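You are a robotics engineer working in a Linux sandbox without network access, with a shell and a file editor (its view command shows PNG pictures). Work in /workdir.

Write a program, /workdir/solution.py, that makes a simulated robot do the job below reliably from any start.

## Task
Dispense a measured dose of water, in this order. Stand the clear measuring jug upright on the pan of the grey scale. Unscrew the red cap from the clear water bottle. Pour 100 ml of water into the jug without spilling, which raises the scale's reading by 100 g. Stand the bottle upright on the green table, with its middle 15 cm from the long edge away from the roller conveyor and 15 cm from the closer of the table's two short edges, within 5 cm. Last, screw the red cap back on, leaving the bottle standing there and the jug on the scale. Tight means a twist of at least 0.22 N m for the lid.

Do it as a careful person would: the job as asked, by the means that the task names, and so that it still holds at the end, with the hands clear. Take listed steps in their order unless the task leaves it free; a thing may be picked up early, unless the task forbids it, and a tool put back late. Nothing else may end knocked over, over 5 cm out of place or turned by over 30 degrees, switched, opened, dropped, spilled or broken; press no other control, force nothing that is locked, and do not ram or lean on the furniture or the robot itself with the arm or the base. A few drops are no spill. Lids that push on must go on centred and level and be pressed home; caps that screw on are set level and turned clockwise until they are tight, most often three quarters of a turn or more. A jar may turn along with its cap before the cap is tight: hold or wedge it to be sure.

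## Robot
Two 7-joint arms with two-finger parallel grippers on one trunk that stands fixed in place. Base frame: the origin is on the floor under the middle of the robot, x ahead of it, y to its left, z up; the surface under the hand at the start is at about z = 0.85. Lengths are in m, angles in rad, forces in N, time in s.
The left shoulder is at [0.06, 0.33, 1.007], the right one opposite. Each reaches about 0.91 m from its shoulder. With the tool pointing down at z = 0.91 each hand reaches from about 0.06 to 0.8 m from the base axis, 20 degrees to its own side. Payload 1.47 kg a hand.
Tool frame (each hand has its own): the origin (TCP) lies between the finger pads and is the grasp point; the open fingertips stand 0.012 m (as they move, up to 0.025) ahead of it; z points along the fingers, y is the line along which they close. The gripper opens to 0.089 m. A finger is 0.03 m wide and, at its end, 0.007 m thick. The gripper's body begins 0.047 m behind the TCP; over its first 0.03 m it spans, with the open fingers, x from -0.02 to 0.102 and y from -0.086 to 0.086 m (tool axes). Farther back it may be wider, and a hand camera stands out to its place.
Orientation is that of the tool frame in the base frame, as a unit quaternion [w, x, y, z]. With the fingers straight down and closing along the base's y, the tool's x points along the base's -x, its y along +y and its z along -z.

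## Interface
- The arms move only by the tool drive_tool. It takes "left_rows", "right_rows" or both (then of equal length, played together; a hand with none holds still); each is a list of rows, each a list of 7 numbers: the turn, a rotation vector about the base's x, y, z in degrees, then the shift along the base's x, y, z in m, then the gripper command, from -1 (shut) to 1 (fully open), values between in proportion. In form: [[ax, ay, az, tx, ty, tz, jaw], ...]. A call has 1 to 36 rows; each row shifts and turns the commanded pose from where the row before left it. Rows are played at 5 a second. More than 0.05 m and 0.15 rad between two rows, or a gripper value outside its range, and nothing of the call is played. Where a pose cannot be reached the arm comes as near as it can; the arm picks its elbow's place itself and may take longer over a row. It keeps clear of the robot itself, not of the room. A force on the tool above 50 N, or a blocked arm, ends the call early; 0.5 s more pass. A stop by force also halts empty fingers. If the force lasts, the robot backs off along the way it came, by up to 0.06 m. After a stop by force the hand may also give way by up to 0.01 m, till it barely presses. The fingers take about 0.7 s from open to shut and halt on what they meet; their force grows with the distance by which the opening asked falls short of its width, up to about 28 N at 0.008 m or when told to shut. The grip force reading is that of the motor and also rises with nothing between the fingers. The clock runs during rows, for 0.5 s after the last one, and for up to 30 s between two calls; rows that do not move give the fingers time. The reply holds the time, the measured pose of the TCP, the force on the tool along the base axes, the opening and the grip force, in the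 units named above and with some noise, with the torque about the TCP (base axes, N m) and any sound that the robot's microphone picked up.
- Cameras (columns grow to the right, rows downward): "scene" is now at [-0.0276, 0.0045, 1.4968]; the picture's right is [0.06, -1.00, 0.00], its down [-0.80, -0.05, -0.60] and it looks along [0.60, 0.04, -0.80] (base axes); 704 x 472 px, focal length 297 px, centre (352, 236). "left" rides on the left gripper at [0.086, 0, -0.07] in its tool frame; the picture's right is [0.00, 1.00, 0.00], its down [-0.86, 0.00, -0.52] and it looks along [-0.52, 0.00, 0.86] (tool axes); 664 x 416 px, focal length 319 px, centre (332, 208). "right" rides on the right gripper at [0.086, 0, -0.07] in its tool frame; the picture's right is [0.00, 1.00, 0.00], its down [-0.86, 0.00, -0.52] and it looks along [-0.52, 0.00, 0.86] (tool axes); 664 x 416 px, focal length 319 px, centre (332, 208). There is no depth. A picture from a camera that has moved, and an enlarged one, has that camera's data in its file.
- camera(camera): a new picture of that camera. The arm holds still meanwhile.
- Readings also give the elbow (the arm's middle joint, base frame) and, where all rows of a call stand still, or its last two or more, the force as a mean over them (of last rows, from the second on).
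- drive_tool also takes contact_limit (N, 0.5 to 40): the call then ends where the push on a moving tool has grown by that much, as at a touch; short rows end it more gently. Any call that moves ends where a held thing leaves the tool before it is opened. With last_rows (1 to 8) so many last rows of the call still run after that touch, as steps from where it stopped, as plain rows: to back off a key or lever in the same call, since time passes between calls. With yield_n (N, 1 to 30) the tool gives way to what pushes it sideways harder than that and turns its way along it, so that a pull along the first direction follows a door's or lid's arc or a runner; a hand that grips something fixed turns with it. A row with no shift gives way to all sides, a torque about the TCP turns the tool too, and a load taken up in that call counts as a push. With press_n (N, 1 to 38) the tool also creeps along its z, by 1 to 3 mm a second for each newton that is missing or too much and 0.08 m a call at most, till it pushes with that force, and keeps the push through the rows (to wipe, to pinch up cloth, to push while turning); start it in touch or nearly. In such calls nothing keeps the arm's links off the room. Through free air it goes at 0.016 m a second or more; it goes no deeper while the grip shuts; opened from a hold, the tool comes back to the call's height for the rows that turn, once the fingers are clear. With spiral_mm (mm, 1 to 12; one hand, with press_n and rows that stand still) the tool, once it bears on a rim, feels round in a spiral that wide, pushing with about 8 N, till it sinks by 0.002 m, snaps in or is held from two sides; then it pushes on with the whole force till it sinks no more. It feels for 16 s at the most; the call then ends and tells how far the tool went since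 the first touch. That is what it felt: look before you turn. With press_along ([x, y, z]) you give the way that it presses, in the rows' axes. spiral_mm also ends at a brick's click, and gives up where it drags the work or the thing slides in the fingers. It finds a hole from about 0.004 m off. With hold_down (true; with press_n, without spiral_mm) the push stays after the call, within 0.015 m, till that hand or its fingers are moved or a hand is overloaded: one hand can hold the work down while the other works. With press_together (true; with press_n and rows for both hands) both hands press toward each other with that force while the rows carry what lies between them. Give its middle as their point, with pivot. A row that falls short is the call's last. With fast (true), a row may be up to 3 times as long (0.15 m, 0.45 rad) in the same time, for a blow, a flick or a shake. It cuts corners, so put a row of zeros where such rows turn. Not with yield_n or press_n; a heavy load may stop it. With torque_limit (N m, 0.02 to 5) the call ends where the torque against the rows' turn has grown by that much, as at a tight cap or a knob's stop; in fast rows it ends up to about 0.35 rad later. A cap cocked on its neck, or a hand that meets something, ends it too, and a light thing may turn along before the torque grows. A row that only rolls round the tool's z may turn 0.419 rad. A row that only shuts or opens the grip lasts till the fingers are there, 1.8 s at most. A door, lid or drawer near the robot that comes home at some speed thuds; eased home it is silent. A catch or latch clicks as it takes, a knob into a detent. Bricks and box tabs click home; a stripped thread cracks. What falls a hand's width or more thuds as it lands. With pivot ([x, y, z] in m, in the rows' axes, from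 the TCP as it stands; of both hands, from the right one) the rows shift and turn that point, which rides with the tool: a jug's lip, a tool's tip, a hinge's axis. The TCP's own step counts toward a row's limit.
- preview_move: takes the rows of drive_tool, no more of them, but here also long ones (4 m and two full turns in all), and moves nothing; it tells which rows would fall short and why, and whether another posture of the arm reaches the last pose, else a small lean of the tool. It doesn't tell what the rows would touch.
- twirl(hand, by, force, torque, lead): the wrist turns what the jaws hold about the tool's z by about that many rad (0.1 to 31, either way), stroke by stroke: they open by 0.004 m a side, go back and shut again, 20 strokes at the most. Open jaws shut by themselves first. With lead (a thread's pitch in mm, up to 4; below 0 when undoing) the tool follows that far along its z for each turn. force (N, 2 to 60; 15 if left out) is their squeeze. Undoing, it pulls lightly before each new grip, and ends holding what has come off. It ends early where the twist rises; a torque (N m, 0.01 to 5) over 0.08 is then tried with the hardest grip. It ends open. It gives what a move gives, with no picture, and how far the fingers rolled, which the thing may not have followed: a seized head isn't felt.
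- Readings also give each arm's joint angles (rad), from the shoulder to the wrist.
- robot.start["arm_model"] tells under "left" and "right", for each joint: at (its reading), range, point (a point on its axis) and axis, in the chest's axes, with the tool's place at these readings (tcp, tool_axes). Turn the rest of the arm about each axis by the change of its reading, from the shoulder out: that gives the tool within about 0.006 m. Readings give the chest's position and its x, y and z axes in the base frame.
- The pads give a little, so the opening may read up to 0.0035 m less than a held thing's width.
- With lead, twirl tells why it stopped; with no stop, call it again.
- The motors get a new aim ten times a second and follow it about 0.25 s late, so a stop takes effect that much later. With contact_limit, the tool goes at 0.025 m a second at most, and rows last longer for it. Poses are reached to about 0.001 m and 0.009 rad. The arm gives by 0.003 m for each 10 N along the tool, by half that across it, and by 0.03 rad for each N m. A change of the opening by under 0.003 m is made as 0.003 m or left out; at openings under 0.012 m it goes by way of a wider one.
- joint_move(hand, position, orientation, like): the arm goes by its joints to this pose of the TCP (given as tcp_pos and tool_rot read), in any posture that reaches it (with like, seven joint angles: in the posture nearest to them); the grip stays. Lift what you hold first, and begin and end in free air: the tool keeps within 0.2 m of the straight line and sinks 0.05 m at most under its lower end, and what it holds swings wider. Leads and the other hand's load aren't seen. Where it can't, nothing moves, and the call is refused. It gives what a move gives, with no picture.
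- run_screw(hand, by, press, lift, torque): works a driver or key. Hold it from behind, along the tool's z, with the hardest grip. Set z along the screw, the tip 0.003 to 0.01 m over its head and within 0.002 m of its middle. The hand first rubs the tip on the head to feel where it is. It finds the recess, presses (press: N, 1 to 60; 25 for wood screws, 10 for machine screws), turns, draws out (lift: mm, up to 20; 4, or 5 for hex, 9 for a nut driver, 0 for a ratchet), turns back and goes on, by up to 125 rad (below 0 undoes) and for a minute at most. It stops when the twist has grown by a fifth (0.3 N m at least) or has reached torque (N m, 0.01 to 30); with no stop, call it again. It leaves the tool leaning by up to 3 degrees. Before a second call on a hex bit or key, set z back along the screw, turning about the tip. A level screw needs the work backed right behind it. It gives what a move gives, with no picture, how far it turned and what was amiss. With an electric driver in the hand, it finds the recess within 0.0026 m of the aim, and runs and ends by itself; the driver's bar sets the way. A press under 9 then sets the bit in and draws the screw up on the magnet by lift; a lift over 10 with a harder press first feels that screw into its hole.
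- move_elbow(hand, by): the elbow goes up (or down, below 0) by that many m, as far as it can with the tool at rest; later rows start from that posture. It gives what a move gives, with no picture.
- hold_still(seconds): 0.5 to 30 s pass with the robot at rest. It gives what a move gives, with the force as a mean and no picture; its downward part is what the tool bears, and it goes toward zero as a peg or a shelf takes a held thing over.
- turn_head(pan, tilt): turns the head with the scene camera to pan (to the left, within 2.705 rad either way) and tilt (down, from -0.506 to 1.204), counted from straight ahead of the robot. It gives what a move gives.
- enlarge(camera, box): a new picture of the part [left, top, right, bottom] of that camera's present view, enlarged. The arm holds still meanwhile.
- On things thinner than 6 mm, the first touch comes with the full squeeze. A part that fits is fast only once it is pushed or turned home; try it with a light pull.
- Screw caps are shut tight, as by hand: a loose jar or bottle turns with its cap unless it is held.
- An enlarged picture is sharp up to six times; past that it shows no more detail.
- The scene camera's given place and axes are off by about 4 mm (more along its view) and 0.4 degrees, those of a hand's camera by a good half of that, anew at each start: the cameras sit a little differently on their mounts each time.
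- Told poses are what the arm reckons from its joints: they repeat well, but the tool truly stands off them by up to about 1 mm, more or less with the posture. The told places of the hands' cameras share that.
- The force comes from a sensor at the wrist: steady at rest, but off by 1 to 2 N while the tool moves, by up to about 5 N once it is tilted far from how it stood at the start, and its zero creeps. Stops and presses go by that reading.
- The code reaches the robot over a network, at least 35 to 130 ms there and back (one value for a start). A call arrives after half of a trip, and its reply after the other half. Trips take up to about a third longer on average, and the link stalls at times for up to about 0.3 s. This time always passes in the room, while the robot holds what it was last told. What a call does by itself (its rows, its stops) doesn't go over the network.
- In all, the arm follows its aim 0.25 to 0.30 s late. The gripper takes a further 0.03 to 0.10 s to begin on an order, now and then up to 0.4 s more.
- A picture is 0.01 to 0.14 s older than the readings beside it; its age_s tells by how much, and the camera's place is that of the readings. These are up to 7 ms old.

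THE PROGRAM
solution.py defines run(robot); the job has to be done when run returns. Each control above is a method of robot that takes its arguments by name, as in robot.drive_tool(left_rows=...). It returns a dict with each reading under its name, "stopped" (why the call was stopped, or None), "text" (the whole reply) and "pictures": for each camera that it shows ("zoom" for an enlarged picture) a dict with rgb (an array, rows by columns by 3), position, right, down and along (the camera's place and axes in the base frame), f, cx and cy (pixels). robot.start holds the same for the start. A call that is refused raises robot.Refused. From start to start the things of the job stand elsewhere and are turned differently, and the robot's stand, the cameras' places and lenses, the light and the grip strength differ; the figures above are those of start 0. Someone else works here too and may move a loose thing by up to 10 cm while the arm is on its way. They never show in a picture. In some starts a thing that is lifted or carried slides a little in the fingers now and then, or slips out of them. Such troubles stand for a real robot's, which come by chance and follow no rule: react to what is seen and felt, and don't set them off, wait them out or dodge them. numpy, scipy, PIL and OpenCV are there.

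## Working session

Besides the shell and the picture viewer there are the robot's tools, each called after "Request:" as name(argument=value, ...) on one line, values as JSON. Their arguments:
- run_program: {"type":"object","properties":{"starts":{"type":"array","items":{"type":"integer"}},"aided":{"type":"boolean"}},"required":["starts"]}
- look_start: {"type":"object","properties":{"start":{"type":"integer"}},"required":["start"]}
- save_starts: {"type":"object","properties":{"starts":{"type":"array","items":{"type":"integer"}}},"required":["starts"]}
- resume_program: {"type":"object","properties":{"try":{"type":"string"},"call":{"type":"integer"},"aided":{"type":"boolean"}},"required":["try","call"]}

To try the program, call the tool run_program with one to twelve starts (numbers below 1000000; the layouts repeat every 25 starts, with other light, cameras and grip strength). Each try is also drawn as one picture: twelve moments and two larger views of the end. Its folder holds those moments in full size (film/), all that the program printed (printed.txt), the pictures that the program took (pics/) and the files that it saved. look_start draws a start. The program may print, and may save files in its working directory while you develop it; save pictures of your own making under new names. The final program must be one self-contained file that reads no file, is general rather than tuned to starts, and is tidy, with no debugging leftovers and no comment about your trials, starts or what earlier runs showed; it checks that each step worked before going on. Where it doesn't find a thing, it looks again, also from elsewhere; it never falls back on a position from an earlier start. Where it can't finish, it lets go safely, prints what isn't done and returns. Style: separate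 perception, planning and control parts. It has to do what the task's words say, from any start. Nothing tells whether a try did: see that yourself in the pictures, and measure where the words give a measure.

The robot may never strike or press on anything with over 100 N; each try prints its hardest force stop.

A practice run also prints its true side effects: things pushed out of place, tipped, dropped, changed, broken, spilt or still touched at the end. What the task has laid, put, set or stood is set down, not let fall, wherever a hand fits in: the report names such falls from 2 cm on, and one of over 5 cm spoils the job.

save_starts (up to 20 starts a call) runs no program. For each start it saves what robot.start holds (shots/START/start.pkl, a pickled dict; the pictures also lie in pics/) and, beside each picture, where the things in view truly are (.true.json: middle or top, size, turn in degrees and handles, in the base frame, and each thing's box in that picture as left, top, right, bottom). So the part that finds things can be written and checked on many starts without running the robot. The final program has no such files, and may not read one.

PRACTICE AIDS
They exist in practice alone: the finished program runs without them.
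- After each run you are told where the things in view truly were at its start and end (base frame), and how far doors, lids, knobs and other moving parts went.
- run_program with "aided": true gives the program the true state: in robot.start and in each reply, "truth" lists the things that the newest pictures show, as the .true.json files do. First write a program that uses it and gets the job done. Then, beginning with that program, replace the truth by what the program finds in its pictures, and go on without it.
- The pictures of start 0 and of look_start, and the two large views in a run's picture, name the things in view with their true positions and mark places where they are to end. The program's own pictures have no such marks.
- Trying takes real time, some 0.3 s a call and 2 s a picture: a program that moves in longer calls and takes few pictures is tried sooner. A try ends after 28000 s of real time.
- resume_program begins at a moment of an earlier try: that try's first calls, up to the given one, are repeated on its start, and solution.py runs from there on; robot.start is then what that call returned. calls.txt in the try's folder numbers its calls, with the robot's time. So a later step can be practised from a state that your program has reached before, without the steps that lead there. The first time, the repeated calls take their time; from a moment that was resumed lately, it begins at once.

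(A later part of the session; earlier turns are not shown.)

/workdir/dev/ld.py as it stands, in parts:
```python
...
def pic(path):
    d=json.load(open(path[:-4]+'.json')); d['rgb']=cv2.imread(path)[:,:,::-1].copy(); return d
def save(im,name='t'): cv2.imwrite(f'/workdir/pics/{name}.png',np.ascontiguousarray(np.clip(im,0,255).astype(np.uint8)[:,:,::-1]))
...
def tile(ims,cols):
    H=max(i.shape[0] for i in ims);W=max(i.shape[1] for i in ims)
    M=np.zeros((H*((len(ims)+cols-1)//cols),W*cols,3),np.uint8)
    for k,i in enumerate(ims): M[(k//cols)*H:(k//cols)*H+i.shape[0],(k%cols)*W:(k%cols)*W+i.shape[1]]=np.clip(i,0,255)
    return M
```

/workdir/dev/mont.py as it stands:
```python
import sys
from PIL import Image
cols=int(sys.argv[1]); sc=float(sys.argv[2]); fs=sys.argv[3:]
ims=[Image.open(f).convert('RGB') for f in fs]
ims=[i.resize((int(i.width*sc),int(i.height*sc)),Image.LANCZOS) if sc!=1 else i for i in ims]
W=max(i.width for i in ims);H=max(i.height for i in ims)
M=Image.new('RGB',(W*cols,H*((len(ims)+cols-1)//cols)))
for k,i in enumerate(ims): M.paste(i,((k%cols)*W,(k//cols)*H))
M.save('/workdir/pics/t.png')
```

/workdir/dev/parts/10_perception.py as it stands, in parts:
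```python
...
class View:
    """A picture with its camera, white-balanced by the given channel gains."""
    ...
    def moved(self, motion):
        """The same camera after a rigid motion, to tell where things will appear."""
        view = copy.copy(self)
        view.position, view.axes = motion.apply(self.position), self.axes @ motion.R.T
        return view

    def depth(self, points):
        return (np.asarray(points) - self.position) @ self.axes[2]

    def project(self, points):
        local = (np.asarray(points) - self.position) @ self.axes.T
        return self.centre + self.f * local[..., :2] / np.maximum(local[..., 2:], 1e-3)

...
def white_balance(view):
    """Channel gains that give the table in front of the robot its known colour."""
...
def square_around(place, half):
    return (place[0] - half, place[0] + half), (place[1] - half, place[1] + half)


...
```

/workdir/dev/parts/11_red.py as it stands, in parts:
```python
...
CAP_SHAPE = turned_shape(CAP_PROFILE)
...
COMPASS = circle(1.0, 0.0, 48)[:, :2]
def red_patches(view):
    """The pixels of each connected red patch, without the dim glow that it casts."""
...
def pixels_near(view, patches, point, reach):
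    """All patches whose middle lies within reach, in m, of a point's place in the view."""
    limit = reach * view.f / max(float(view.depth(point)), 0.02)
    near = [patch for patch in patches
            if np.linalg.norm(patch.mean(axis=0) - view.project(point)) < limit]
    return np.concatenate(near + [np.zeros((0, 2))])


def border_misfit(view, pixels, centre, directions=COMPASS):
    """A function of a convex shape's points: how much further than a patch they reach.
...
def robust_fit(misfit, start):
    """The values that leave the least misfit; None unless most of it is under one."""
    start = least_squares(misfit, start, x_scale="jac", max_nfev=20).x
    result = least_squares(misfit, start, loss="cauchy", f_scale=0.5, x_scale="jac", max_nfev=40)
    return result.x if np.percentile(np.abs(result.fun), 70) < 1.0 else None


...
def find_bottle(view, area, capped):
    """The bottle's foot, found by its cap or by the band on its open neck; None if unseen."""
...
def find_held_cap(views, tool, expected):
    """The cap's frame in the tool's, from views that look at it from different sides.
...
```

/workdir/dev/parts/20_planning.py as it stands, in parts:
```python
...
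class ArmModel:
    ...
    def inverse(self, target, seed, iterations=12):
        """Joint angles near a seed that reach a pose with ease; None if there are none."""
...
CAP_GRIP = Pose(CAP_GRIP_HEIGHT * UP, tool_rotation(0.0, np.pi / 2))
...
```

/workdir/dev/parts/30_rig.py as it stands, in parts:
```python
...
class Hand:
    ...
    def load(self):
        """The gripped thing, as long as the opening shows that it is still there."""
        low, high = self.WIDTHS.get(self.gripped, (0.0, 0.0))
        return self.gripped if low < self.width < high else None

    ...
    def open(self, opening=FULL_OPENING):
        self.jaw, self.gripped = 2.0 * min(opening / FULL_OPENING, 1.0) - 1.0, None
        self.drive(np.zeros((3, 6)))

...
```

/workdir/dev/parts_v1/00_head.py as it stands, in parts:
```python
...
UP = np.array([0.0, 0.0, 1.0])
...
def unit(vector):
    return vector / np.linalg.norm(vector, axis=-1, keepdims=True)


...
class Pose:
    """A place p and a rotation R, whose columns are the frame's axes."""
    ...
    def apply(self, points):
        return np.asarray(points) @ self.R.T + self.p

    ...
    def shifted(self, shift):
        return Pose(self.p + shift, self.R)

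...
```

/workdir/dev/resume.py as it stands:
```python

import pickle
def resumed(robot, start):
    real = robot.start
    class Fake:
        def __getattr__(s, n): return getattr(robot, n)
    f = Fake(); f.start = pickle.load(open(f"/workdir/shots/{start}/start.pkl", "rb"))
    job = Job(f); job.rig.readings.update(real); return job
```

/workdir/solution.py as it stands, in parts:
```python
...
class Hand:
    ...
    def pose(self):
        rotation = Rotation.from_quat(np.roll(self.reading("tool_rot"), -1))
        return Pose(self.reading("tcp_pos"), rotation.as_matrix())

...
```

```bash
cd /workdir; ls runs; cat dev/capl.sh; sed -n '/== close_bottle/,$p' runs/019_start15/log.txt | cut -c1-330 | head -90
```

```text
004_start3
005_start2
006_start2
007_start2
008_start2
009_start2
010_start2
011_start0
011_start1
011_start10
011_start13
011_start14
011_start15
011_start18
011_start23
011_start3
011_start4
011_start7
011_start9
012_start2
013_start0
013_start1
013_start2
014_start2
015_start1
015_start3
015_start4
015_start5
015_start6
015_start7
015_start8
015_start9
016_start10
016_start11
016_start12
016_start13
016_start14
016_start15
016_start16
016_start17
016_start18
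016_start19
016_start20
016_start4
017_start15
018_start18
019_start13
019_start15
019_start17
019_start3
#!/bin/bash
# closing summary of a run
sed -n '/^== close_bottle/,$p' $1/log.txt | awk '/truth cap/{last=$0} /find_held_cap|cap_rise|exception|set_cap_on_neck ->|twirl|right_rows.*contact_limit=3/{print; if(last!="")print last; last=""} /== sight_held_cap$/{f=3} /find_bottle/{if(f>1){print;f--}} /truth bottle/{b=$0} /== sight_held_cap ->/{print b}' | sed 's/ q\[[^]]*\]//; s/{.stopped.: //' | cut -c1-${2:-170}
== close_bottle
== hold_bottle
== set_cap_on_neck
== sight_held_cap
268 t=268.2 drive_tool right_rows=16 | [0.3883, -0.2544, 1.1644] q[0.5, -0.4, -0.2, 1.9, -0.1, 1.7, 0.9] F[-0.2, 0.0, -0.4] T[0.0, -0.03, -0.01] w0.034
      truth cap [0.388, -0.254, 1.146] -114.0 1  INHAND [-0.0005 -0.0003  0.0184]
269 t=269.2 hold_still seconds=0.5 L F[-0.2, 0.4, -0.3] T[-0.05, -0.02, -0.04] R F[-0.3, -0.1, -0.3]
      truth bottle [0.388, -0.255, 0.971] 85.0 0  INHAND [-0.0034  0.0002  0.0003]
270 t=None enlarge camera=right box=[193, 104, 471, 382]
    find_bottle -> [ 0.3885 -0.2548  0.85  ]
271 t=None enlarge camera=scene box=[447, 177, 507, 237]
    find_bottle -> [ 0.3896 -0.2555  0.85  ]
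    find_held_cap -> P([0.0008 0.     0.0291] z[-0.01  0.   -1.  ] yaw 0 tilt 180)
== sight_held_cap -> P([-0.0006  0.      0.0291] z[-0.01  0.   -1.  ] yaw 0 tilt 180)
272 t=270.4 drive_tool right_rows=2 | [0.388, -0.2544, 1.134] q[0.4, -0.5, -0.2, 2.0, -0.1, 1.6, 0.9] F[-0.2, 0.1, 0.1] T[-0.02, -0.03, 0.0] w0.034
      truth bottle [0.388, -0.255, 0.972] 85.0 0  INHAND [-0.0044  0.0002  0.0003]
      truth cap [0.387, -0.254, 1.116] -114.0 1  INHAND [-0.001   0.0002  0.018 ]
273 t=271.5 hold_still seconds=0.5 L F[-0.2, 0.2, -0.4] T[-0.06, -0.03, -0.02] R F[-0.2, -0.1, -0.1]
      truth bottle [0.388, -0.255, 0.971] 85.0 0  INHAND [-0.0034  0.0002  0.0003]
274 t=272.2 drive_tool right_rows=1 | [0.3879, -0.2543, 1.1328] q[0.4, -0.5, -0.2, 2.0, -0.1, 1.6, 0.9] F[-0.1, 0.0, -0.2] T[0.0, -0.01, 0.0] w0.034
      truth cap [0.387, -0.254, 1.115] -114.0 1  INHAND [-0.0008  0.0002  0.0178]
275 t=273.3 hold_still seconds=0.5 L F[-0.2, 0.4, -0.1] T[-0.05, 0.01, -0.04] R F[0.0, 0.1, -0.3]
276 t=275.5 drive_tool right_rows=16 contact_limit=3.0 | [0.3882, -0.2543, 1.1221] q[0.4, -0.5, -0.2, 2.0, -0.1, 1.6, 0.9] F[-0.3, 0.0, 0.2] T[0.03, -0.06, 0.01] w0.034 {'stopped': "stopped in row 8 (right hand): the force on the tool changed by as much as was asked; the commanded pose now lies on the row's line, as far along as
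      truth bottle [0.388, -0.255, 0.972] 85.0 0  INHAND [-0.0044  0.0002  0.0003]
      truth cap [0.387, -0.254, 1.104] -114.0 1  INHAND [-0.0011  0.0004  0.0181]
== exception in set_cap_on_neck Setback("the cap doesn't go over the neck")
== exception in close_bottle Setback("the cap doesn't go over the neck")
== clear_up
== free_hands
== withdraw
277 t=276.6 drive_tool right_rows=3 | [0.3879, -0.2545, 1.192] q[0.4, -0.4, -0.1, 1.8, -0.1, 1.8, 0.8] F[0.1, 0.0, -0.4] T[0.0, 0.01, 0.0] w0.034
      truth bottle [0.388, -0.255, 0.971] 85.0 0  INHAND [-0.0034  0.0002  0.0003]
      truth cap [0.387, -0.254, 1.174] -114.0 1  INHAND [-0.0009  0.0001  0.018 ]
278 t=277.9 joint_move hand=right | [0.2792, -0.4601, 1.2704] q[-0.0, -0.5, -0.3, 1.6, -0.1, 2.1, 1.3] F[-0.2, 0.1, -0.5] T[-0.02, -0.01, 0.0] w0.034
      truth bottle [0.388, -0.255, 0.972] 85.0 0  INHAND [-0.0043  0.0003  0.0002]
      truth cap [0.279, -0.459, 1.252] -170.0 1  INHAND [-0.001   0.0002  0.0184]
279 t=279.0 hold_still seconds=0.5 L F[-0.3, 0.4, -0.4] T[-0.07, 0.01, -0.05] R F[-0.2, 0.2, -0.2]
      truth bottle [0.388, -0.255, 0.971] 85.0 0  INHAND [-0.0034  0.0002  0.0002]
      truth cap [0.281, -0.459, 1.252] -169.0 1  INHAND [-0.0011 -0.0005  0.0181]
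280 t=280.0 drive_tool left_rows=16 contact_limit=3.0 | [0.3875, -0.255, 0.9676] q[0.9, 0.4, 0.3, 2.0, -2.3, 1.1, -0.6] F[-0.2, 0.2, -0.4] T[-0.14, -0.1, -0.05] w0.0752 {'stopped': "stopped in row 2 (left hand): the force on the tool changed by as much as was asked; the commanded pose now lies on the row's line, as far along as 
      truth bottle [0.388, -0.255, 0.972] 85.0 0  INHAND [-0.0044  0.0003  0.0001]
      truth cap [0.28, -0.459, 1.252] -169.0 1  INHAND [-0.0011  0.0004  0.0181]
281 t=281.4 drive_tool left_rows=3 | [0.3875, -0.255, 0.9677] q[0.9, 0.4, 0.3, 2.0, -2.3, 1.1, -0.6] F[-0.2, 0.1, -0.3] T[0.0, -0.04, -0.01] w0.0888
      truth bottle [0.388, -0.255, 0.971] 85.0 0 
== withdraw
282 t=285.0 drive_tool left_rows=15 | [0.3025, -0.2026, 1.2776] q[0.9, -0.2, 0.4, 2.0, -1.6, 0.7, -1.4] F[-0.1, 0.3, -0.6] T[-0.01, -0.07, -0.02] w0.0888
283 t=289.1 joint_move hand=left | [0.2791, 0.4595, 1.2705] q[-0.0, -0.5, -0.3, 1.6, -0.1, 2.1, 1.2] F[0.0, -0.2, -0.1] T[0.05, 0.03, -0.02] w0.0888
284 t=290.1 hold_still seconds=0.5 L F[0.5, -0.4, 0.0] T[0.06, 0.1, -0.01] R F[-0.1, 0.2, -0.3]
      truth cap [0.281, -0.459, 1.252] -169.0 1  INHAND [-0.0011 -0.0006  0.0181]
285 t=None enlarge camera=scene box=[318, 182, 404, 268]
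    find_scale -> S(P([ 0.5976 -0.0284  0.85  ] z[0. 0. 1.] yaw 90 tilt 0) q=0.82)
286 t=None enlarge camera=scene box=[404, 159, 534, 289]
    find_bottle -> [ 0.3898 -0.2557  0.85  ]
287 t=None enlarge camera=scene box=[322, 157, 414, 250]
    find_upright_jug -> S(P([ 0.6025 -0.0462  0.868 ] z[0. 0. 1.] yaw 7 tilt 0) q=0.64)
== close_bottle
== hold_bottle
288 t=None enlarge camera=scene box=[404, 159, 534, 288]
    find_bottle -> [ 0.3897 -0.2555  0.85  ]
289 t=294.7 joint_move hand=left | [0.449, -0.0011, 1.2847] q[1.0, -0.5, -0.1, 2.2, -1.6, 0.8, -1.5] F[-0.4, -0.1, -1.3] T[0.0, -0.18, -0.03] w0.0888
      truth cap [0.28, -0.46, 1.252] -169.0 1  INHAND [-0.0002  0.0004  0.0181]
290 t=295.8 hold_still seconds=0.5 L F[0.1, 0.5, -0.8] T[0.0, -0.1, -0.08] R F[0.0, -0.1, -0.3]
      truth cap [0.281, -0.459, 1.252] -169.0 1  INHAND [-0.0011 -0.0006  0.0181]
291 t=296.9 drive_tool left_rows=3 | [0.4501, -0.0, 1.285] q[1.0, -0.5, -0.1, 2.2, -1.6, 0.8, -1.5] F[0.1, 0.4, -0.9] T[0.0, -0.13, -0.07] w0.0888
292 t=299.3 drive_tool left_rows=9 | [0.3038, -0.2056, 1.2753] q[1.2, -0.2, 0.2, 1.9, -1.6, 0.8, -1.4] F[-0.6, 0.4, -0.5] T[-0.02, -0.09, -0.01] w0.0888
293 t=None enlarge camera=scene box=[404, 159, 534, 288]
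    find_bottle -> None
294 t=None camera camera=scene
      truth cap [0.28, -0.459, 1.252] -169.0 1  INHAND [-0.0009  0.0004  0.0182]
    find_bottle -> None
295 t=312.0 drive_tool left_rows=30 contact_limit=4.0 | [0.3036, -0.2054, 0.9752] q[1.2, 0.2, 0.2, 2.3, -2.1, 1.1, -0.6] F[-0.4, 0.5, -0.3] T[0.0, -0.05, -0.04] w0.0888
296 t=None enlarge camera=scene box=[404, 159, 534, 288]
    find_bottle -> [ 0.3896 -0.2556  0.85  ]
== sight_neck
297 t=314.2 joint_move hand=right | [0.3892, -0.2564, 1.214] q[0.3, -0.3, -0.0, 1.7, -0.0, 1.8, 1.8] F[0.0, 0.1, -0.2] T[-0.02, 0.0, -0.01] w0.034
      truth cap [0.389, -0.255, 1.198] -168.0 1  INHAND [-0.0014  0.0002  0.016 ]
298 t=315.3 hold_still seconds=0.5 L F[-0.2, 0.5, -0.4] T[-0.01, -0.06, -0.04] R F[-0.1, 0.3, -0.2]
299 t=317.0 drive_tool right_rows=2 | [0.3909, -0.2541, 1.1641] q[0.3, -0.4, -0.0, 1.9, -0.0, 1.7, 1.8] F[-0.2, 0.2, -0.2] T[-0.03, -0.02, -0.01] w0.034
      truth cap [0.391, -0.253, 1.15] -168.0 1  INHAND [-0.0011 -0.0001  0.0141]
300 t=318.0 hold_still seconds=0.5 L F[0.0, 0.4, -0.3] T[0.0, -0.03, -0.05] R F[0.0, 0.1, -0.3]
      truth cap [0.391, -0.253, 1.151] -168.0 1  INHAND [-0.0011 -0.0001  0.0135]
301 t=None enlarge camera=right box=[254, 107, 414, 267]
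    find_bottle -> [ 0.3888 -0.2548  0.85  ]
302 t=323.5 drive_tool right_rows=24 | [0.3905, -0.2544, 1.1641] q[0.9, -0.5, -0.4, 1.9, -0.2, 1.7, -1.1] F[-0.1, 0.3, -0.4] T[-0.04, -0.02, -0.01] w0.034
      truth cap [0.391, -0.255, 1.15] 12.0 1  INHAND [-0.0006  0.0005  0.0141]
303 t=324.6 hold_still seconds=0.5 L F[-0.1, 0.4, -0.4] T[-0.01, -0.06, -0.04] R F[0.0, 0.3, -0.4]
304 t=None enlarge camera=right box=[251, 112, 410, 271]
    find_bottle -> [ 0.3887 -0.2547  0.85  ]
305 t=326.8 drive_tool left_rows=8 contact_limit=4.0 | [0.3382, -0.2239, 0.9714] q[1.2, 0.3, 0.2, 2.2, -2.1, 1.1, -0.6] F[-0.3, 0.7, -0.3] T[0.0, -0.02, -0.07] w0.0888
306 t=None enlarge camera=right box=[249, 111, 409, 270]
```

```bash
cd /workdir; cp -r dev/parts dev/parts_v2; cat > dev/x4.py <<'EOF'

def run(robot):
    job = resumed(robot, 15); rig, R = job.rig, job.right
    R.jaw = -1.0; job.left.jaw = -1.0
    R.gripped = "cap"; job.left.gripped = "bottle"
    print(R.pose.p)
    r = robot.drive_tool(right_rows=[[0,0,0,0,0,0,-1]]*10, press_n=8, spiral_mm=4)
    print(r["text"][:900]); 
    print([ (x["name"], x.get("centre"), x.get("tilt")) for x in r["truth"] if x["name"] in ("lid","deionised water bottle")])
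    r = robot.hold_still(seconds=0.5)
    print(r["right_tcp_pos"], r["right_ft_force"], r["right_ft_torque"])
    r = robot.camera(camera="scene")
    print([ (x["name"], x.get("centre"), x.get("tilt")) for x in r["truth"] if x["name"] in ("lid","deionised water bottle")])
EOF
cat dev/parts/*.py dev/resume.py dev/x4.py > solution.py; grep -n "^27[4-7]" runs/019_start15/calls.txt | cut -c1-200
```

```text
274:274 272.2 s drive_tool
275:275 273.3 s hold_still
276:276 275.5 s drive_tool
277:277 276.6 s drive_tool
```

Request:
resume_program(try="019_start15", call=276, aided=true)

```text
start 15: the program ran to its end; ended at 285 s after 3 calls; force stops 0; side effects: white spirit is still touched; white spirit/cap is still touched; picture: runs/020_start15/film.png
truly, at the start (base frame, m): measuring jug middle [0.492, 0.174, 0.922], turned 13.0 degrees; kitchen scale pan top [0.6, -0.048, 0.868], turned 180.0 degrees; deionised water bottle middle [0.344, -0.045, 0.971], turned 95.0 degrees; deburring table top [0.4, 0.08, 0.85], turned 180.0 degrees; lid middle [0.344, -0.045, 1.085], turned 95.0 degrees; silver tube sample middle [0.441, 0.348, 0.87], turned -83.0 degrees; kitchen scale tare button middle [0.545, 0.056, 0.869], slid to -0.0 (shut 0.0, open 0.002)
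truly, at the end (base frame, m): measuring jug middle [0.617, -0.047, 0.94], turned 7.0 degrees; kitchen scale pan top [0.6, -0.048, 0.868], turned 180.0 degrees; deionised water bottle middle [0.388, -0.255, 0.972], turned 84.0 degrees; deburring table top [0.4, 0.08, 0.85], turned 180.0 degrees; lid middle [0.388, -0.256, 1.089], turned -114.0 degrees; kitchen scale middle [0.6, -0.03, 0.859], turned 180.0 degrees; kitchen scale tare button middle [0.545, 0.056, 0.869], slid to -0.0 (shut 0.0, open 0.002)
truly, parts that move: kitchen scale tare button slides from 0 (shut) to 2 (open) mm: -0 at the start, -0 to -0 on the way, -0 at the end; abrasive disc turns from 0 (shut) to 360 (open) degrees: 0 at the start, 0 to 0 on the way, 0 at the end; deburrer switch turns from 0 (shut) to 60 (open) degrees: 0 at the start, 0 to 0 on the way, 0 at the end
[ 0.3884 -0.2537  1.1228]
time_s: 283.9
left_tcp_pos: [0.3869, -0.2548, 0.9676]
left_tool_rot: [0.654, 0.2, 0.708, -0.178]
left_ft_force: [-1.6, -0.8, -0.5]
left_mean force: [-0.33, -0.1, -0.27]
left_ft_torque: [-0.1, -0.04, -0.01]
left_grip_width: 0.0748
left_grip_force: 27.9
left_joint angles: [0.922, 0.424, 0.363, 2.025, -2.292, 1.065, -0.637]
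left_elbow: [0.1449, 0.187, 1.2541]
right_tcp_pos: [0.388, -0.256, 1.1072]
right_tool_rot: [-0.004, 0.962, -0.272, -0.001]
right_ft_force: [0.6, 0.5, 0.3]
right_mean force: [0.07, 0.15, 6.58]
right_ft_torque: [-0.01, -0.01, 0.0]
right_grip_width: 0.0344
right_grip_force: 27.6
right_joint angles: [0.405, -0.476, -0.14, 2.086, -0.056, 1.525, 0.834]
right_elbow: [-0.0182, -0.3719, 1.291]
right joints allow a turn about the tool's z of: [2.443, -5.236]
the right tool went since the first touch: [-0.0001, -0.0026, -0.0153]
chest position: [0.0001, -0.0, 1.007]
chest axes: [[1
[('deionised water bottle', [0.388, -0.255, 0.972], 0), ('lid', [0.388, -0.256, 1.089], 0)]
[0.3881, -0.2559, 1.1072] [0.6, 0.3, 0.1] [-0.02, 0.01, -0.02]
[('deionised water bottle', [0.388, -0.255, 0.972], 0), ('lid', [0.388, -0.256, 1.089], 0)]
```

```bash
cd /workdir; sed -n '/== sight_held_cap$/,/== set_cap_on_neck ->/p' runs/019_start13/log.txt | cut -c1-200; ls runs/019_start13/pics | tail -30; cat dev/ld.py
```

```text
== sight_held_cap
315 t=276.7 drive_tool right_rows=15 | [0.4379, -0.1569, 1.1643] q[0.4, -0.2, 0.0, 1.6, 0.0, 1.7, 0.8] F[0.2, 0.0, 0.0] T[-0.01, 0.03, -0.01] w0.0336
      truth cap [0.437, -0.157, 1.162] 83.0 2  INHAND [-0.0008  0.0004  0.0023]
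316 t=277.7 hold_still seconds=0.5 L F[0.9, -3.3, 4.0] T[0.1, 0.13, 0.2] R F[0.2, 0.1, 0.1]
317 t=None enlarge camera=right box=[192, 108, 468, 384]
    find_bottle -> [ 0.437  -0.1565  0.85  ]
318 t=None enlarge camera=scene box=[404, 150, 470, 217]
    find_bottle -> [ 0.4346 -0.1612  0.85  ]
    find_held_cap -> None
== sight_held_cap -> P([0.   0.   0.03] z[ 0.  0. -1.] yaw 0 tilt 180)
319 t=278.9 drive_tool right_rows=2 | [0.4379, -0.1571, 1.1348] q[0.4, -0.2, 0.0, 1.8, 0.0, 1.6, 0.8] F[0.1, 0.2, 0.3] T[-0.03, 0.02, 0.0] w0.0336
      truth cap [0.437, -0.157, 1.132] 83.0 2  INHAND [-0.0009  0.0002  0.0028]
320 t=280.0 hold_still seconds=0.5 L F[0.7, -3.1, 4.1] T[0.1, 0.15, 0.19] R F[0.1, 0.2, 0.1]
321 t=280.8 drive_tool right_rows=1 | [0.4368, -0.1561, 1.1334] q[0.4, -0.2, 0.0, 1.8, 0.0, 1.6, 0.8] F[0.1, 0.2, 0.1] T[-0.04, 0.01, -0.01] w0.0336
      truth cap [0.436, -0.156, 1.131] 83.0 2  INHAND [-0.0008  0.0002  0.0024]
322 t=281.8 hold_still seconds=0.5 L F[0.9, -3.2, 4.0] T[0.1, 0.12, 0.19] R F[0.1, 0.1, 0.1]
323 t=282.6 drive_tool right_rows=1 | [0.4371, -0.1572, 1.134] q[0.4, -0.2, 0.0, 1.8, 0.0, 1.6, 0.8] F[-0.3, -0.2, 0.2] T[0.0, -0.02, -0.02] w0.0336
      truth cap [0.436, -0.157, 1.132] 83.0 3  INHAND [-0.0011  0.0002  0.002 ]
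324 t=286.4 drive_tool right_rows=16 contact_limit=3.0 | [0.437, -0.157, 1.1039] q[0.5, -0.2, -0.1, 1.9, -0.0, 1.5, 0.8] F[0.0, 0.0, 0.1] T[-0.01, 0.0, -0.01] w0.0336
      truth cap [0.436, -0.157, 1.101] 83.0 3  INHAND [-0.0009  0.0003  0.0029]
325 t=288.0 drive_tool right_rows=3 | [0.437, -0.157, 1.104] q[0.5, -0.2, -0.1, 1.9, -0.0, 1.5, 0.8] F[0.0, 0.0, 0.2] T[0.0, 0.01, -0.01] w0.0596
      truth cap [0.436, -0.157, 1.089] 82.0 0 
== set_cap_on_neck -> -9.898010402933921e-05
316_zoom.json
316_zoom.png
317_zoom.json
317_zoom.png
318_zoom.json
318_zoom.png
319_zoom.json
319_zoom.png
322_zoom.json
322_zoom.png
324_zoom.json
324_zoom.png
337_zoom.json
337_zoom.png
340_zoom.json
340_zoom.png
344_zoom.json
344_zoom.png
345_zoom.json
345_zoom.png
365_zoom.json
365_zoom.png
366_zoom.json
366_zoom.png
374_zoom.json
374_zoom.png
375_zoom.json
375_zoom.png
377_zoom.json
377_zoom.png
import glob, json, cv2, numpy as np, time, sys, os
np.set_printoptions(precision=4,suppress=True,linewidth=170)
for f in sorted(glob.glob('/workdir/dev/parts/*.py')): exec(compile(open(f).read(),f,'exec'),globals())
def pic(path):
    d=json.load(open(path[:-4]+'.json')); d['rgb']=cv2.imread(path)[:,:,::-1].copy(); return d
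def save(im,name='t'): cv2.imwrite(f'/workdir/pics/{name}.png',np.ascontiguousarray(np.clip(im,0,255).astype(np.uint8)[:,:,::-1]))
def draw(view,outline,pose,im=None,col=(255,255,0),k=1):
    im=np.clip(view.rgb,0,255).astype(np.uint8).copy() if im is None else im
    if k!=1: im=cv2.resize(im,None,fx=k,fy=k,interpolation=cv2.INTER_CUBIC)
    P,T=outline.seen_from(pose.inverse().apply(view.position)[None])
    for u,v in (view.project(pose.apply(P[0]))+0.5)*k-0.5: cv2.circle(im,(int(round(u)),int(round(v))),1,col,-1)
    return im
def tile(ims,cols):
    H=max(i.shape[0] for i in ims);W=max(i.shape[1] for i in ims)
    M=np.zeros((H*((len(ims)+cols-1)//cols),W*cols,3),np.uint8)
    for k,i in enumerate(ims): M[(k//cols)*H:(k//cols)*H+i.shape[0],(k%cols)*W:(k%cols)*W+i.shape[1]]=np.clip(i,0,255)
    return M
```

```bash
cd /workdir; P=runs/019_start13/pics; python dev/mont.py 2 0.8 $P/344_zoom.png $P/345_zoom.png; cat $P/344_zoom.json
```

```text
{"position": [0.5194, -0.1842, 1.2349], "right": [-0.3213, -0.947, -0.0008], "down": [-0.8113, 0.2748, 0.516], "along": [-0.4884, 0.1664, -0.8565], "f": 481.4, "cx": 335.0, "cy": 150.7, "age_s": 0.093}
```

View /workdir/pics/t.png

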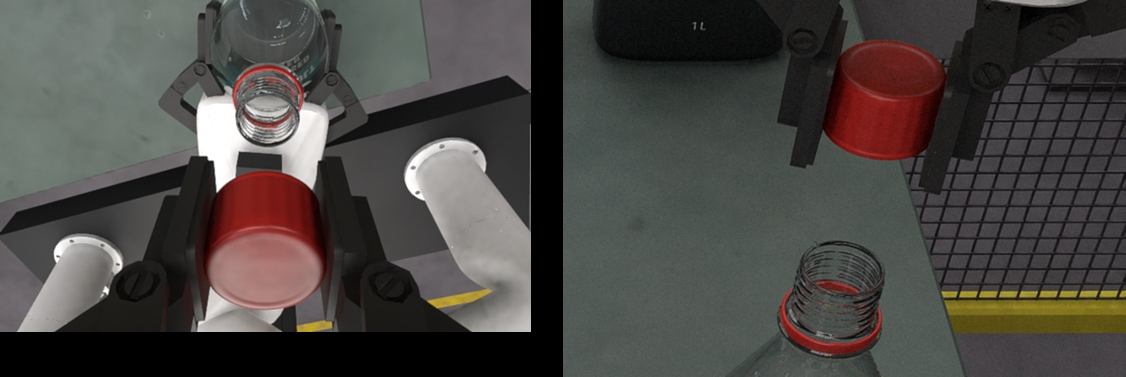

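```bash
cd /workdir; cat > dev/t20.py <<'EOF'
exec(open('/workdir/dev/ld.py').read())
import pickle
st=pickle.load(open('/workdir/shots/13/start.pkl','rb'))
ims=[]
for n,c in ((344,'right'),(345,'scene')):
    g=white_balance(View(st['pictures'][c]))
    v=View(pic(f'/workdir/runs/019_start13/pics/{n}_zoom.png'),g)
    im=np.clip(v.rgb,0,255).astype(np.uint8).copy()
    for p in red_patches(v):
        im[p[:,1].astype(int),p[:,0].astype(int)]=(0,255,0) if len(p)>3000 else (0,0,255)
    ims.append(im)
    if c=='right': print(v.rgb[280:390:8,330].round())
save(tile(ims,2))
EOF
python dev/t20.py
```

```text
[[138.  35.  27.]
 [146.  49.  44.]
 [160. 106. 101.]
 [153.  99.  95.]
 [159. 106. 101.]
 [161. 108. 104.]
 [168. 123. 117.]
 [169. 127. 121.]
 [168. 127. 121.]
 [166. 127. 121.]
 [166. 130. 124.]
 [170. 134. 128.]
 [173. 136. 130.]
 [181. 144. 137.]]
```

View /workdir/pics/t.png

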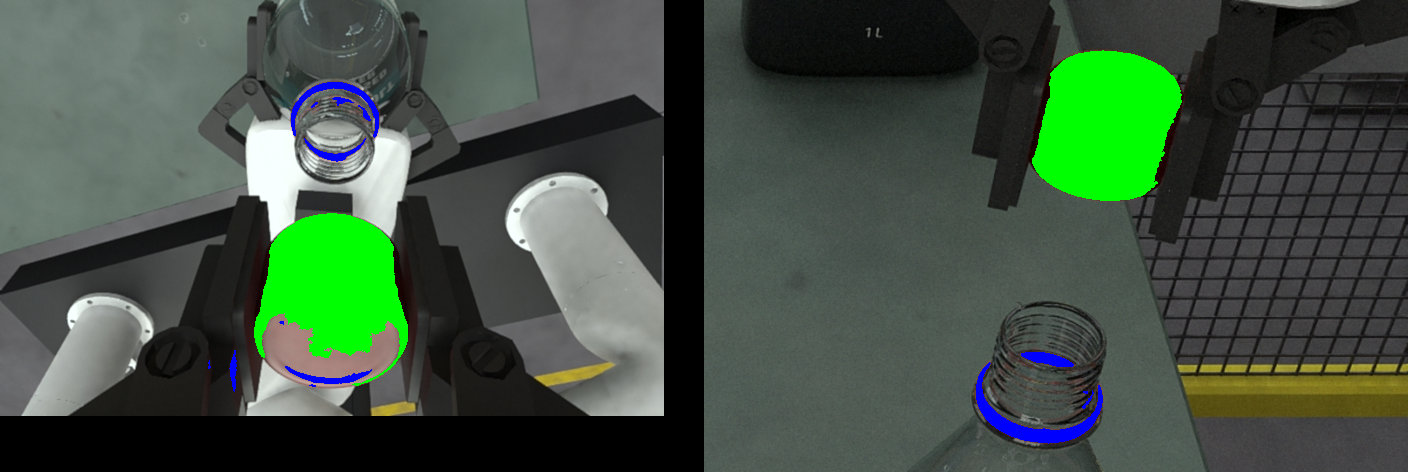

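```bash
cd /workdir; cat > dev/t21.py <<'EOF'
exec(open('/workdir/dev/ld.py').read())
import pickle,re
def cases():
  for run in sorted(glob.glob('/workdir/runs/0[1-9]*_start*')):
    if not os.path.exists(run+'/log.txt'): continue
    L=open(run+'/log.txt').read().split('\n')
    s=int(run.split('start')[-1])
    if not any(l=='== sight_held_cap' for l in L) or not os.path.exists(f'/workdir/shots/{s}'): continue
    zs=sorted(glob.glob(run+'/pics/*_zoom.png'),key=lambda p:int(os.path.basename(p).split('_')[0]))
    ne=sum(' enlarge ' in l for l in L)
    if ne!=len(zs): continue
    st=pickle.load(open(f'/workdir/shots/{s}/start.pkl','rb'))
    t0=Pose(np.array(st['right_tcp_pos']),Rotation.from_quat(np.roll(st['right_tool_rot'],-1)).as_matrix())
    k=-1; fb=[]; inhand=None; want=0
    for l in L:
        if ' enlarge ' in l: k+=1
        if 'find_bottle -> [' in l and not want: fb.append(np.array(l.split('[')[1].split(']')[0].split(),float))
        if 'truth cap' in l and 'INHAND' in l: inhand=np.array(l.split('INHAND [')[1][:-1].split(),float); tilt=l.split('INHAND')[0].split()[-1]
        if l=='== sight_held_cap': want=1; foot=np.mean(fb[-2:],axis=0); k0=k+1
        if want and 'find_held_cap' in l:
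            want=0
            vs=[View(pic(zs[k0+i]),white_balance(View(st['pictures'][c]))) for i,c in enumerate(('right','scene'))]
            m=View(st['pictures']['right']).moved(t0.inverse())
            cam=lambda v: Pose(np.array(v.position),np.array(v.axes).T if hasattr(v,'axes') else np.c_[v.right,v.down,v.along])
            tool=cam(vs[0])@cam(m).inverse()
            out=[]
            for v in vs:
                seen=find_bottle(v,square_around(foot,0.04),False)
                out.append(v.moved(Pose(foot-seen,np.eye(3))))
            yield os.path.basename(run),out,tool,foot,inhand,tilt,l
if __name__=='__main__':
  for name,vs,tool,foot,inhand,tilt,l in cases():
    cap=find_held_cap(vs,tool,CAP_GRIP.inverse())
    print(name,'true',(inhand*1000).round(1),tilt,'est',None if cap is None else ((cap.apply([0,0,0.011])*1000).round(1), round(np.degrees(cap.R[0,2]),1)), l.split('->')[1][:28])
EOF
sed -n '/^class View/,/^def /p' dev/parts/10_perception.py | head -50; python dev/t21.py
```

```text
class View:
    """A picture with its camera, white-balanced by the given channel gains."""

    def __init__(self, picture, gains=(1.0, 1.0, 1.0)):
        self.rgb = np.asarray(picture["rgb"], np.float32) * np.float32(gains)
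        self.position = np.array(picture["position"], float)
        self.axes = np.array([picture["right"], picture["down"], picture["along"]], float)
        self.f = float(picture["f"])
        self.centre = np.array([picture["cx"], picture["cy"]], float) - 0.5
        self.size = np.array(self.rgb.shape[1::-1])
        self._edge_fields = {}

    def moved(self, motion):
        """The same camera after a rigid motion, to tell where things will appear."""
        view = copy.copy(self)
        view.position, view.axes = motion.apply(self.position), self.axes @ motion.R.T
        return view

    def depth(self, points):
        return (np.asarray(points) - self.position) @ self.axes[2]

    def project(self, points):
        local = (np.asarray(points) - self.position) @ self.axes.T
        return self.centre + self.f * local[..., :2] / np.maximum(local[..., 2:], 1e-3)

    def shows(self, points, margin=0):
        pixels = self.project(points)
        return np.all((pixels >= margin) & (pixels < self.size - margin), axis=-1)

    def ray(self, pixel):
        """The direction through a pixel, scaled to unit depth."""
        return self.axes[2] + ((np.asarray(pixel) - self.centre) / self.f) @ self.axes[:2]

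    def on_level(self, pixel, z):
        ray = self.ray(pixel)
        return self.position + ray * (z - self.position[2]) / ray[..., 2:]

    def sample(self, image, points):
        """The image's values at a two-dimensional array of points; zero outside."""
        return cv2.remap(image, self.project(points).astype(np.float32), None,
                         cv2.INTER_LINEAR)

    def edge_field(self, spread):
        """Edge directions as doubled-angle vectors, alike for faint and strong edges."""
        if spread not in self._edge_fields:
            grey = cv2.GaussianBlur(np.sqrt(self.rgb.mean(axis=2) + 20.0), (0, 0), 0.8)
            gx, gy = cv2.Sobel(grey, -1, 1, 0), cv2.Sobel(grey, -1, 0, 1)
            tensor = np.dstack([gy * gy - gx * gx, -2 * gx * gy, gx * gx + gy * gy])
            tensor = cv2.GaussianBlur(tensor, (0, 0), 1.0)
            grain = np.percentile(tensor[..., 2], 30) + 1e-4
019_start13 true [-0.8  0.4  2.3] 2 est None  None
019_start15 true [-0.5 -0.3 18.4] 1 est (array([-0.1,  0. , 18.2]), np.float64(-0.4))  P([0.0008 0.     0.0291] z[
019_start15 true [-0.8 -0.1  5.7] 1 est (array([-0.2,  0. ,  6.3]), np.float64(-0.9))  P([0.0006 0.     0.0169] z[
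019_start15 true [-0.5 -0.6  2.7] 2 est (array([-0.1,  0. ,  3. ]), np.float64(-1.2))  P([0.0009 0.     0.0139] z[
019_start15 true [-1.  -0.2 -1.4] 2 est (array([ 0.2,  0. , -1.4]), np.float64(-0.8))  P([0.0011 0.     0.0095] z[
019_start17 true [ 1.5 -0.2 18.8] 1 est (array([ 1.3,  0. , 18.6]), np.float64(2.7))  P([0.0006 0.     0.0297] z[
019_start3 true [-0.1 -0.1 15.1] 0 est (array([-0.8,  0. , 14.8]), np.float64(1.1))  P([-0.0018  0.      0.0253]
```

```bash
cd /workdir; cat > dev/t22.py <<'EOF'
src=open('/workdir/dev/t21.py').read().split("if __name__")[0]; exec(src)
name,vs,tool,foot,inhand,tilt,l=next(cases())
exp=CAP_GRIP.inverse()
middle=(tool@exp).apply(CAP_SHAPE.mean(axis=0))
for v in vs:
    for p in red_patches(v):
        if len(p)>500: print(len(p), np.linalg.norm(p.mean(0)-v.project(middle))*v.depth(middle)/v.f)
    p=max(red_patches(v),key=len)
    print(border_misfit(v,p,middle)((tool@exp.shifted([-0.0008,0,-0.0167])).apply(CAP_SHAPE)).round(1))
EOF
python dev/t22.py; grep -c "sight_held_cap" runs/016*/log.txt
```

```text
838 0.04216192090238745
15732 0.002515170906048064
[ 1.6  2.1  2.8  3.6  4.5  5.1  5.5  5.8  6.1  6.1  6.2  6.6  7.6  9.3 11.5 10.8  9.2  8.   7.   6.3  5.6  5.1  4.4  3.7  3.   2.   2.6  1.7  0.9  0.3 -0.4 -1.1 -1.9
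 -2.7 -3.1 -3.4 -3.6 -3.6 -3.5 -3.  -2.6 -2.2 -1.6 -1.2 -0.6  0.1  1.   0.7]
17331 0.00839895240453584
2009 0.06824415635313881
[1.5 1.3 1.7 1.9 1.5 1.2 1.1 0.8 0.4 0.1 0.1 0.1 0.3 0.2 0.1 0.1 0.1 0.2 0.3 0.5 0.8 1.1 1.4 1.9 2.5 3.  1.8 1.4 1.5 1.6 1.8 1.8 1.7 1.7 1.7 1.8 1.7 1.8 1.5 1.6 1.4 1.4
 1.4 1.3 1.5 1.6 1.5 1.4]
runs/016_start10/log.txt:0
runs/016_start11/log.txt:0
runs/016_start12/log.txt:0
runs/016_start13/log.txt:0
runs/016_start14/log.txt:0
runs/016_start15/log.txt:0
runs/016_start16/log.txt:0
runs/016_start17/log.txt:0
runs/016_start18/log.txt:0
runs/016_start19/log.txt:0
runs/016_start20/log.txt:0
runs/016_start4/log.txt:0
```

```bash
cd /workdir; cat > dev/t22.py <<'EOF'
src=open('/workdir/dev/t21.py').read().split("if __name__")[0]; exec(src)
def lower_side(view, point, least):
    downward = unit(view.project(point - 0.01 * UP) - view.project(point))
    return COMPASS[COMPASS @ downward > least]
def fhc(views,tool,expected,least):
    middle = (tool @ expected).apply(CAP_SHAPE.mean(axis=0))
    misfits=[]
    for view in views:
        patches = [patch for patch in red_patches(view) if len(pixels_near(view, [patch], middle, 0.03))]
        misfits.append(border_misfit(view, max(patches, key=len), middle, lower_side(view,middle,least)))
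    def misfit(values):
        points = (tool @ expected.shifted(values)).apply(CAP_SHAPE)
        return np.concatenate([each(points) for each in misfits])
    v=robust_fit(misfit,np.zeros(3))
    return None if v is None else ((expected.shifted(v).apply([0,0,0.011])*1000).round(1), np.percentile(abs(misfit(v)),70).round(2))
for name,vs,tool,foot,inhand,tilt,l in cases():
    print(name,(inhand*1000).round(1),tilt,*[fhc(vs,tool,CAP_GRIP.inverse(),k) for k in (0.2,0.5,0.7)])
EOF
python dev/t22.py
```

```text
019_start13 [-0.8  0.4  2.3] 2 (array([0.7, 0. , 3.2]), np.float64(1.0)) (array([0.8, 0. , 3.3]), np.float64(0.58)) (array([0.8, 0.1, 3.3]), np.float64(0.33))
019_start15 [-0.5 -0.3 18.4] 1 (array([-0.8, -0.6, 17.5]), np.float64(0.47)) (array([-0.8, -0.6, 17.5]), np.float64(0.31)) (array([-0.8, -0.6, 17.6]), np.float64(0.22))
019_start15 [-0.8 -0.1  5.7] 1 (array([-0.5, -0.7,  5.9]), np.float64(0.76)) (array([-0.5, -0.6,  5.9]), np.float64(0.47)) (array([-0.5, -0.5,  6. ]), np.float64(0.32))
019_start15 [-0.5 -0.6  2.7] 2 (array([-0.3, -1.1,  2.6]), np.float64(0.69)) (array([-0.3, -0.9,  2.6]), np.float64(0.49)) (array([-0.3, -0.9,  2.7]), np.float64(0.35))
019_start15 [-1.  -0.2 -1.4] 2 (array([-0.1, -0.5, -1.9]), np.float64(0.69)) (array([-0.1, -0.5, -1.9]), np.float64(0.38)) (array([-0.1, -0.4, -1.8]), np.float64(0.31))
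019_start17 [ 1.5 -0.2 18.8] 1 (array([ 1.5,  0.5, 18.6]), np.float64(0.38)) (array([ 1.6,  0.5, 18.6]), np.float64(0.35)) (array([ 1.6,  0.6, 18.7]), np.float64(0.33))
019_start3 [-0.1 -0.1 15.1] 0 (array([-0.6, -0.1, 14.6]), np.float64(0.56)) (array([-0.6, -0. , 14.7]), np.float64(0.42)) (array([-0.5,  0.1, 14.7]), np.float64(0.39))
```

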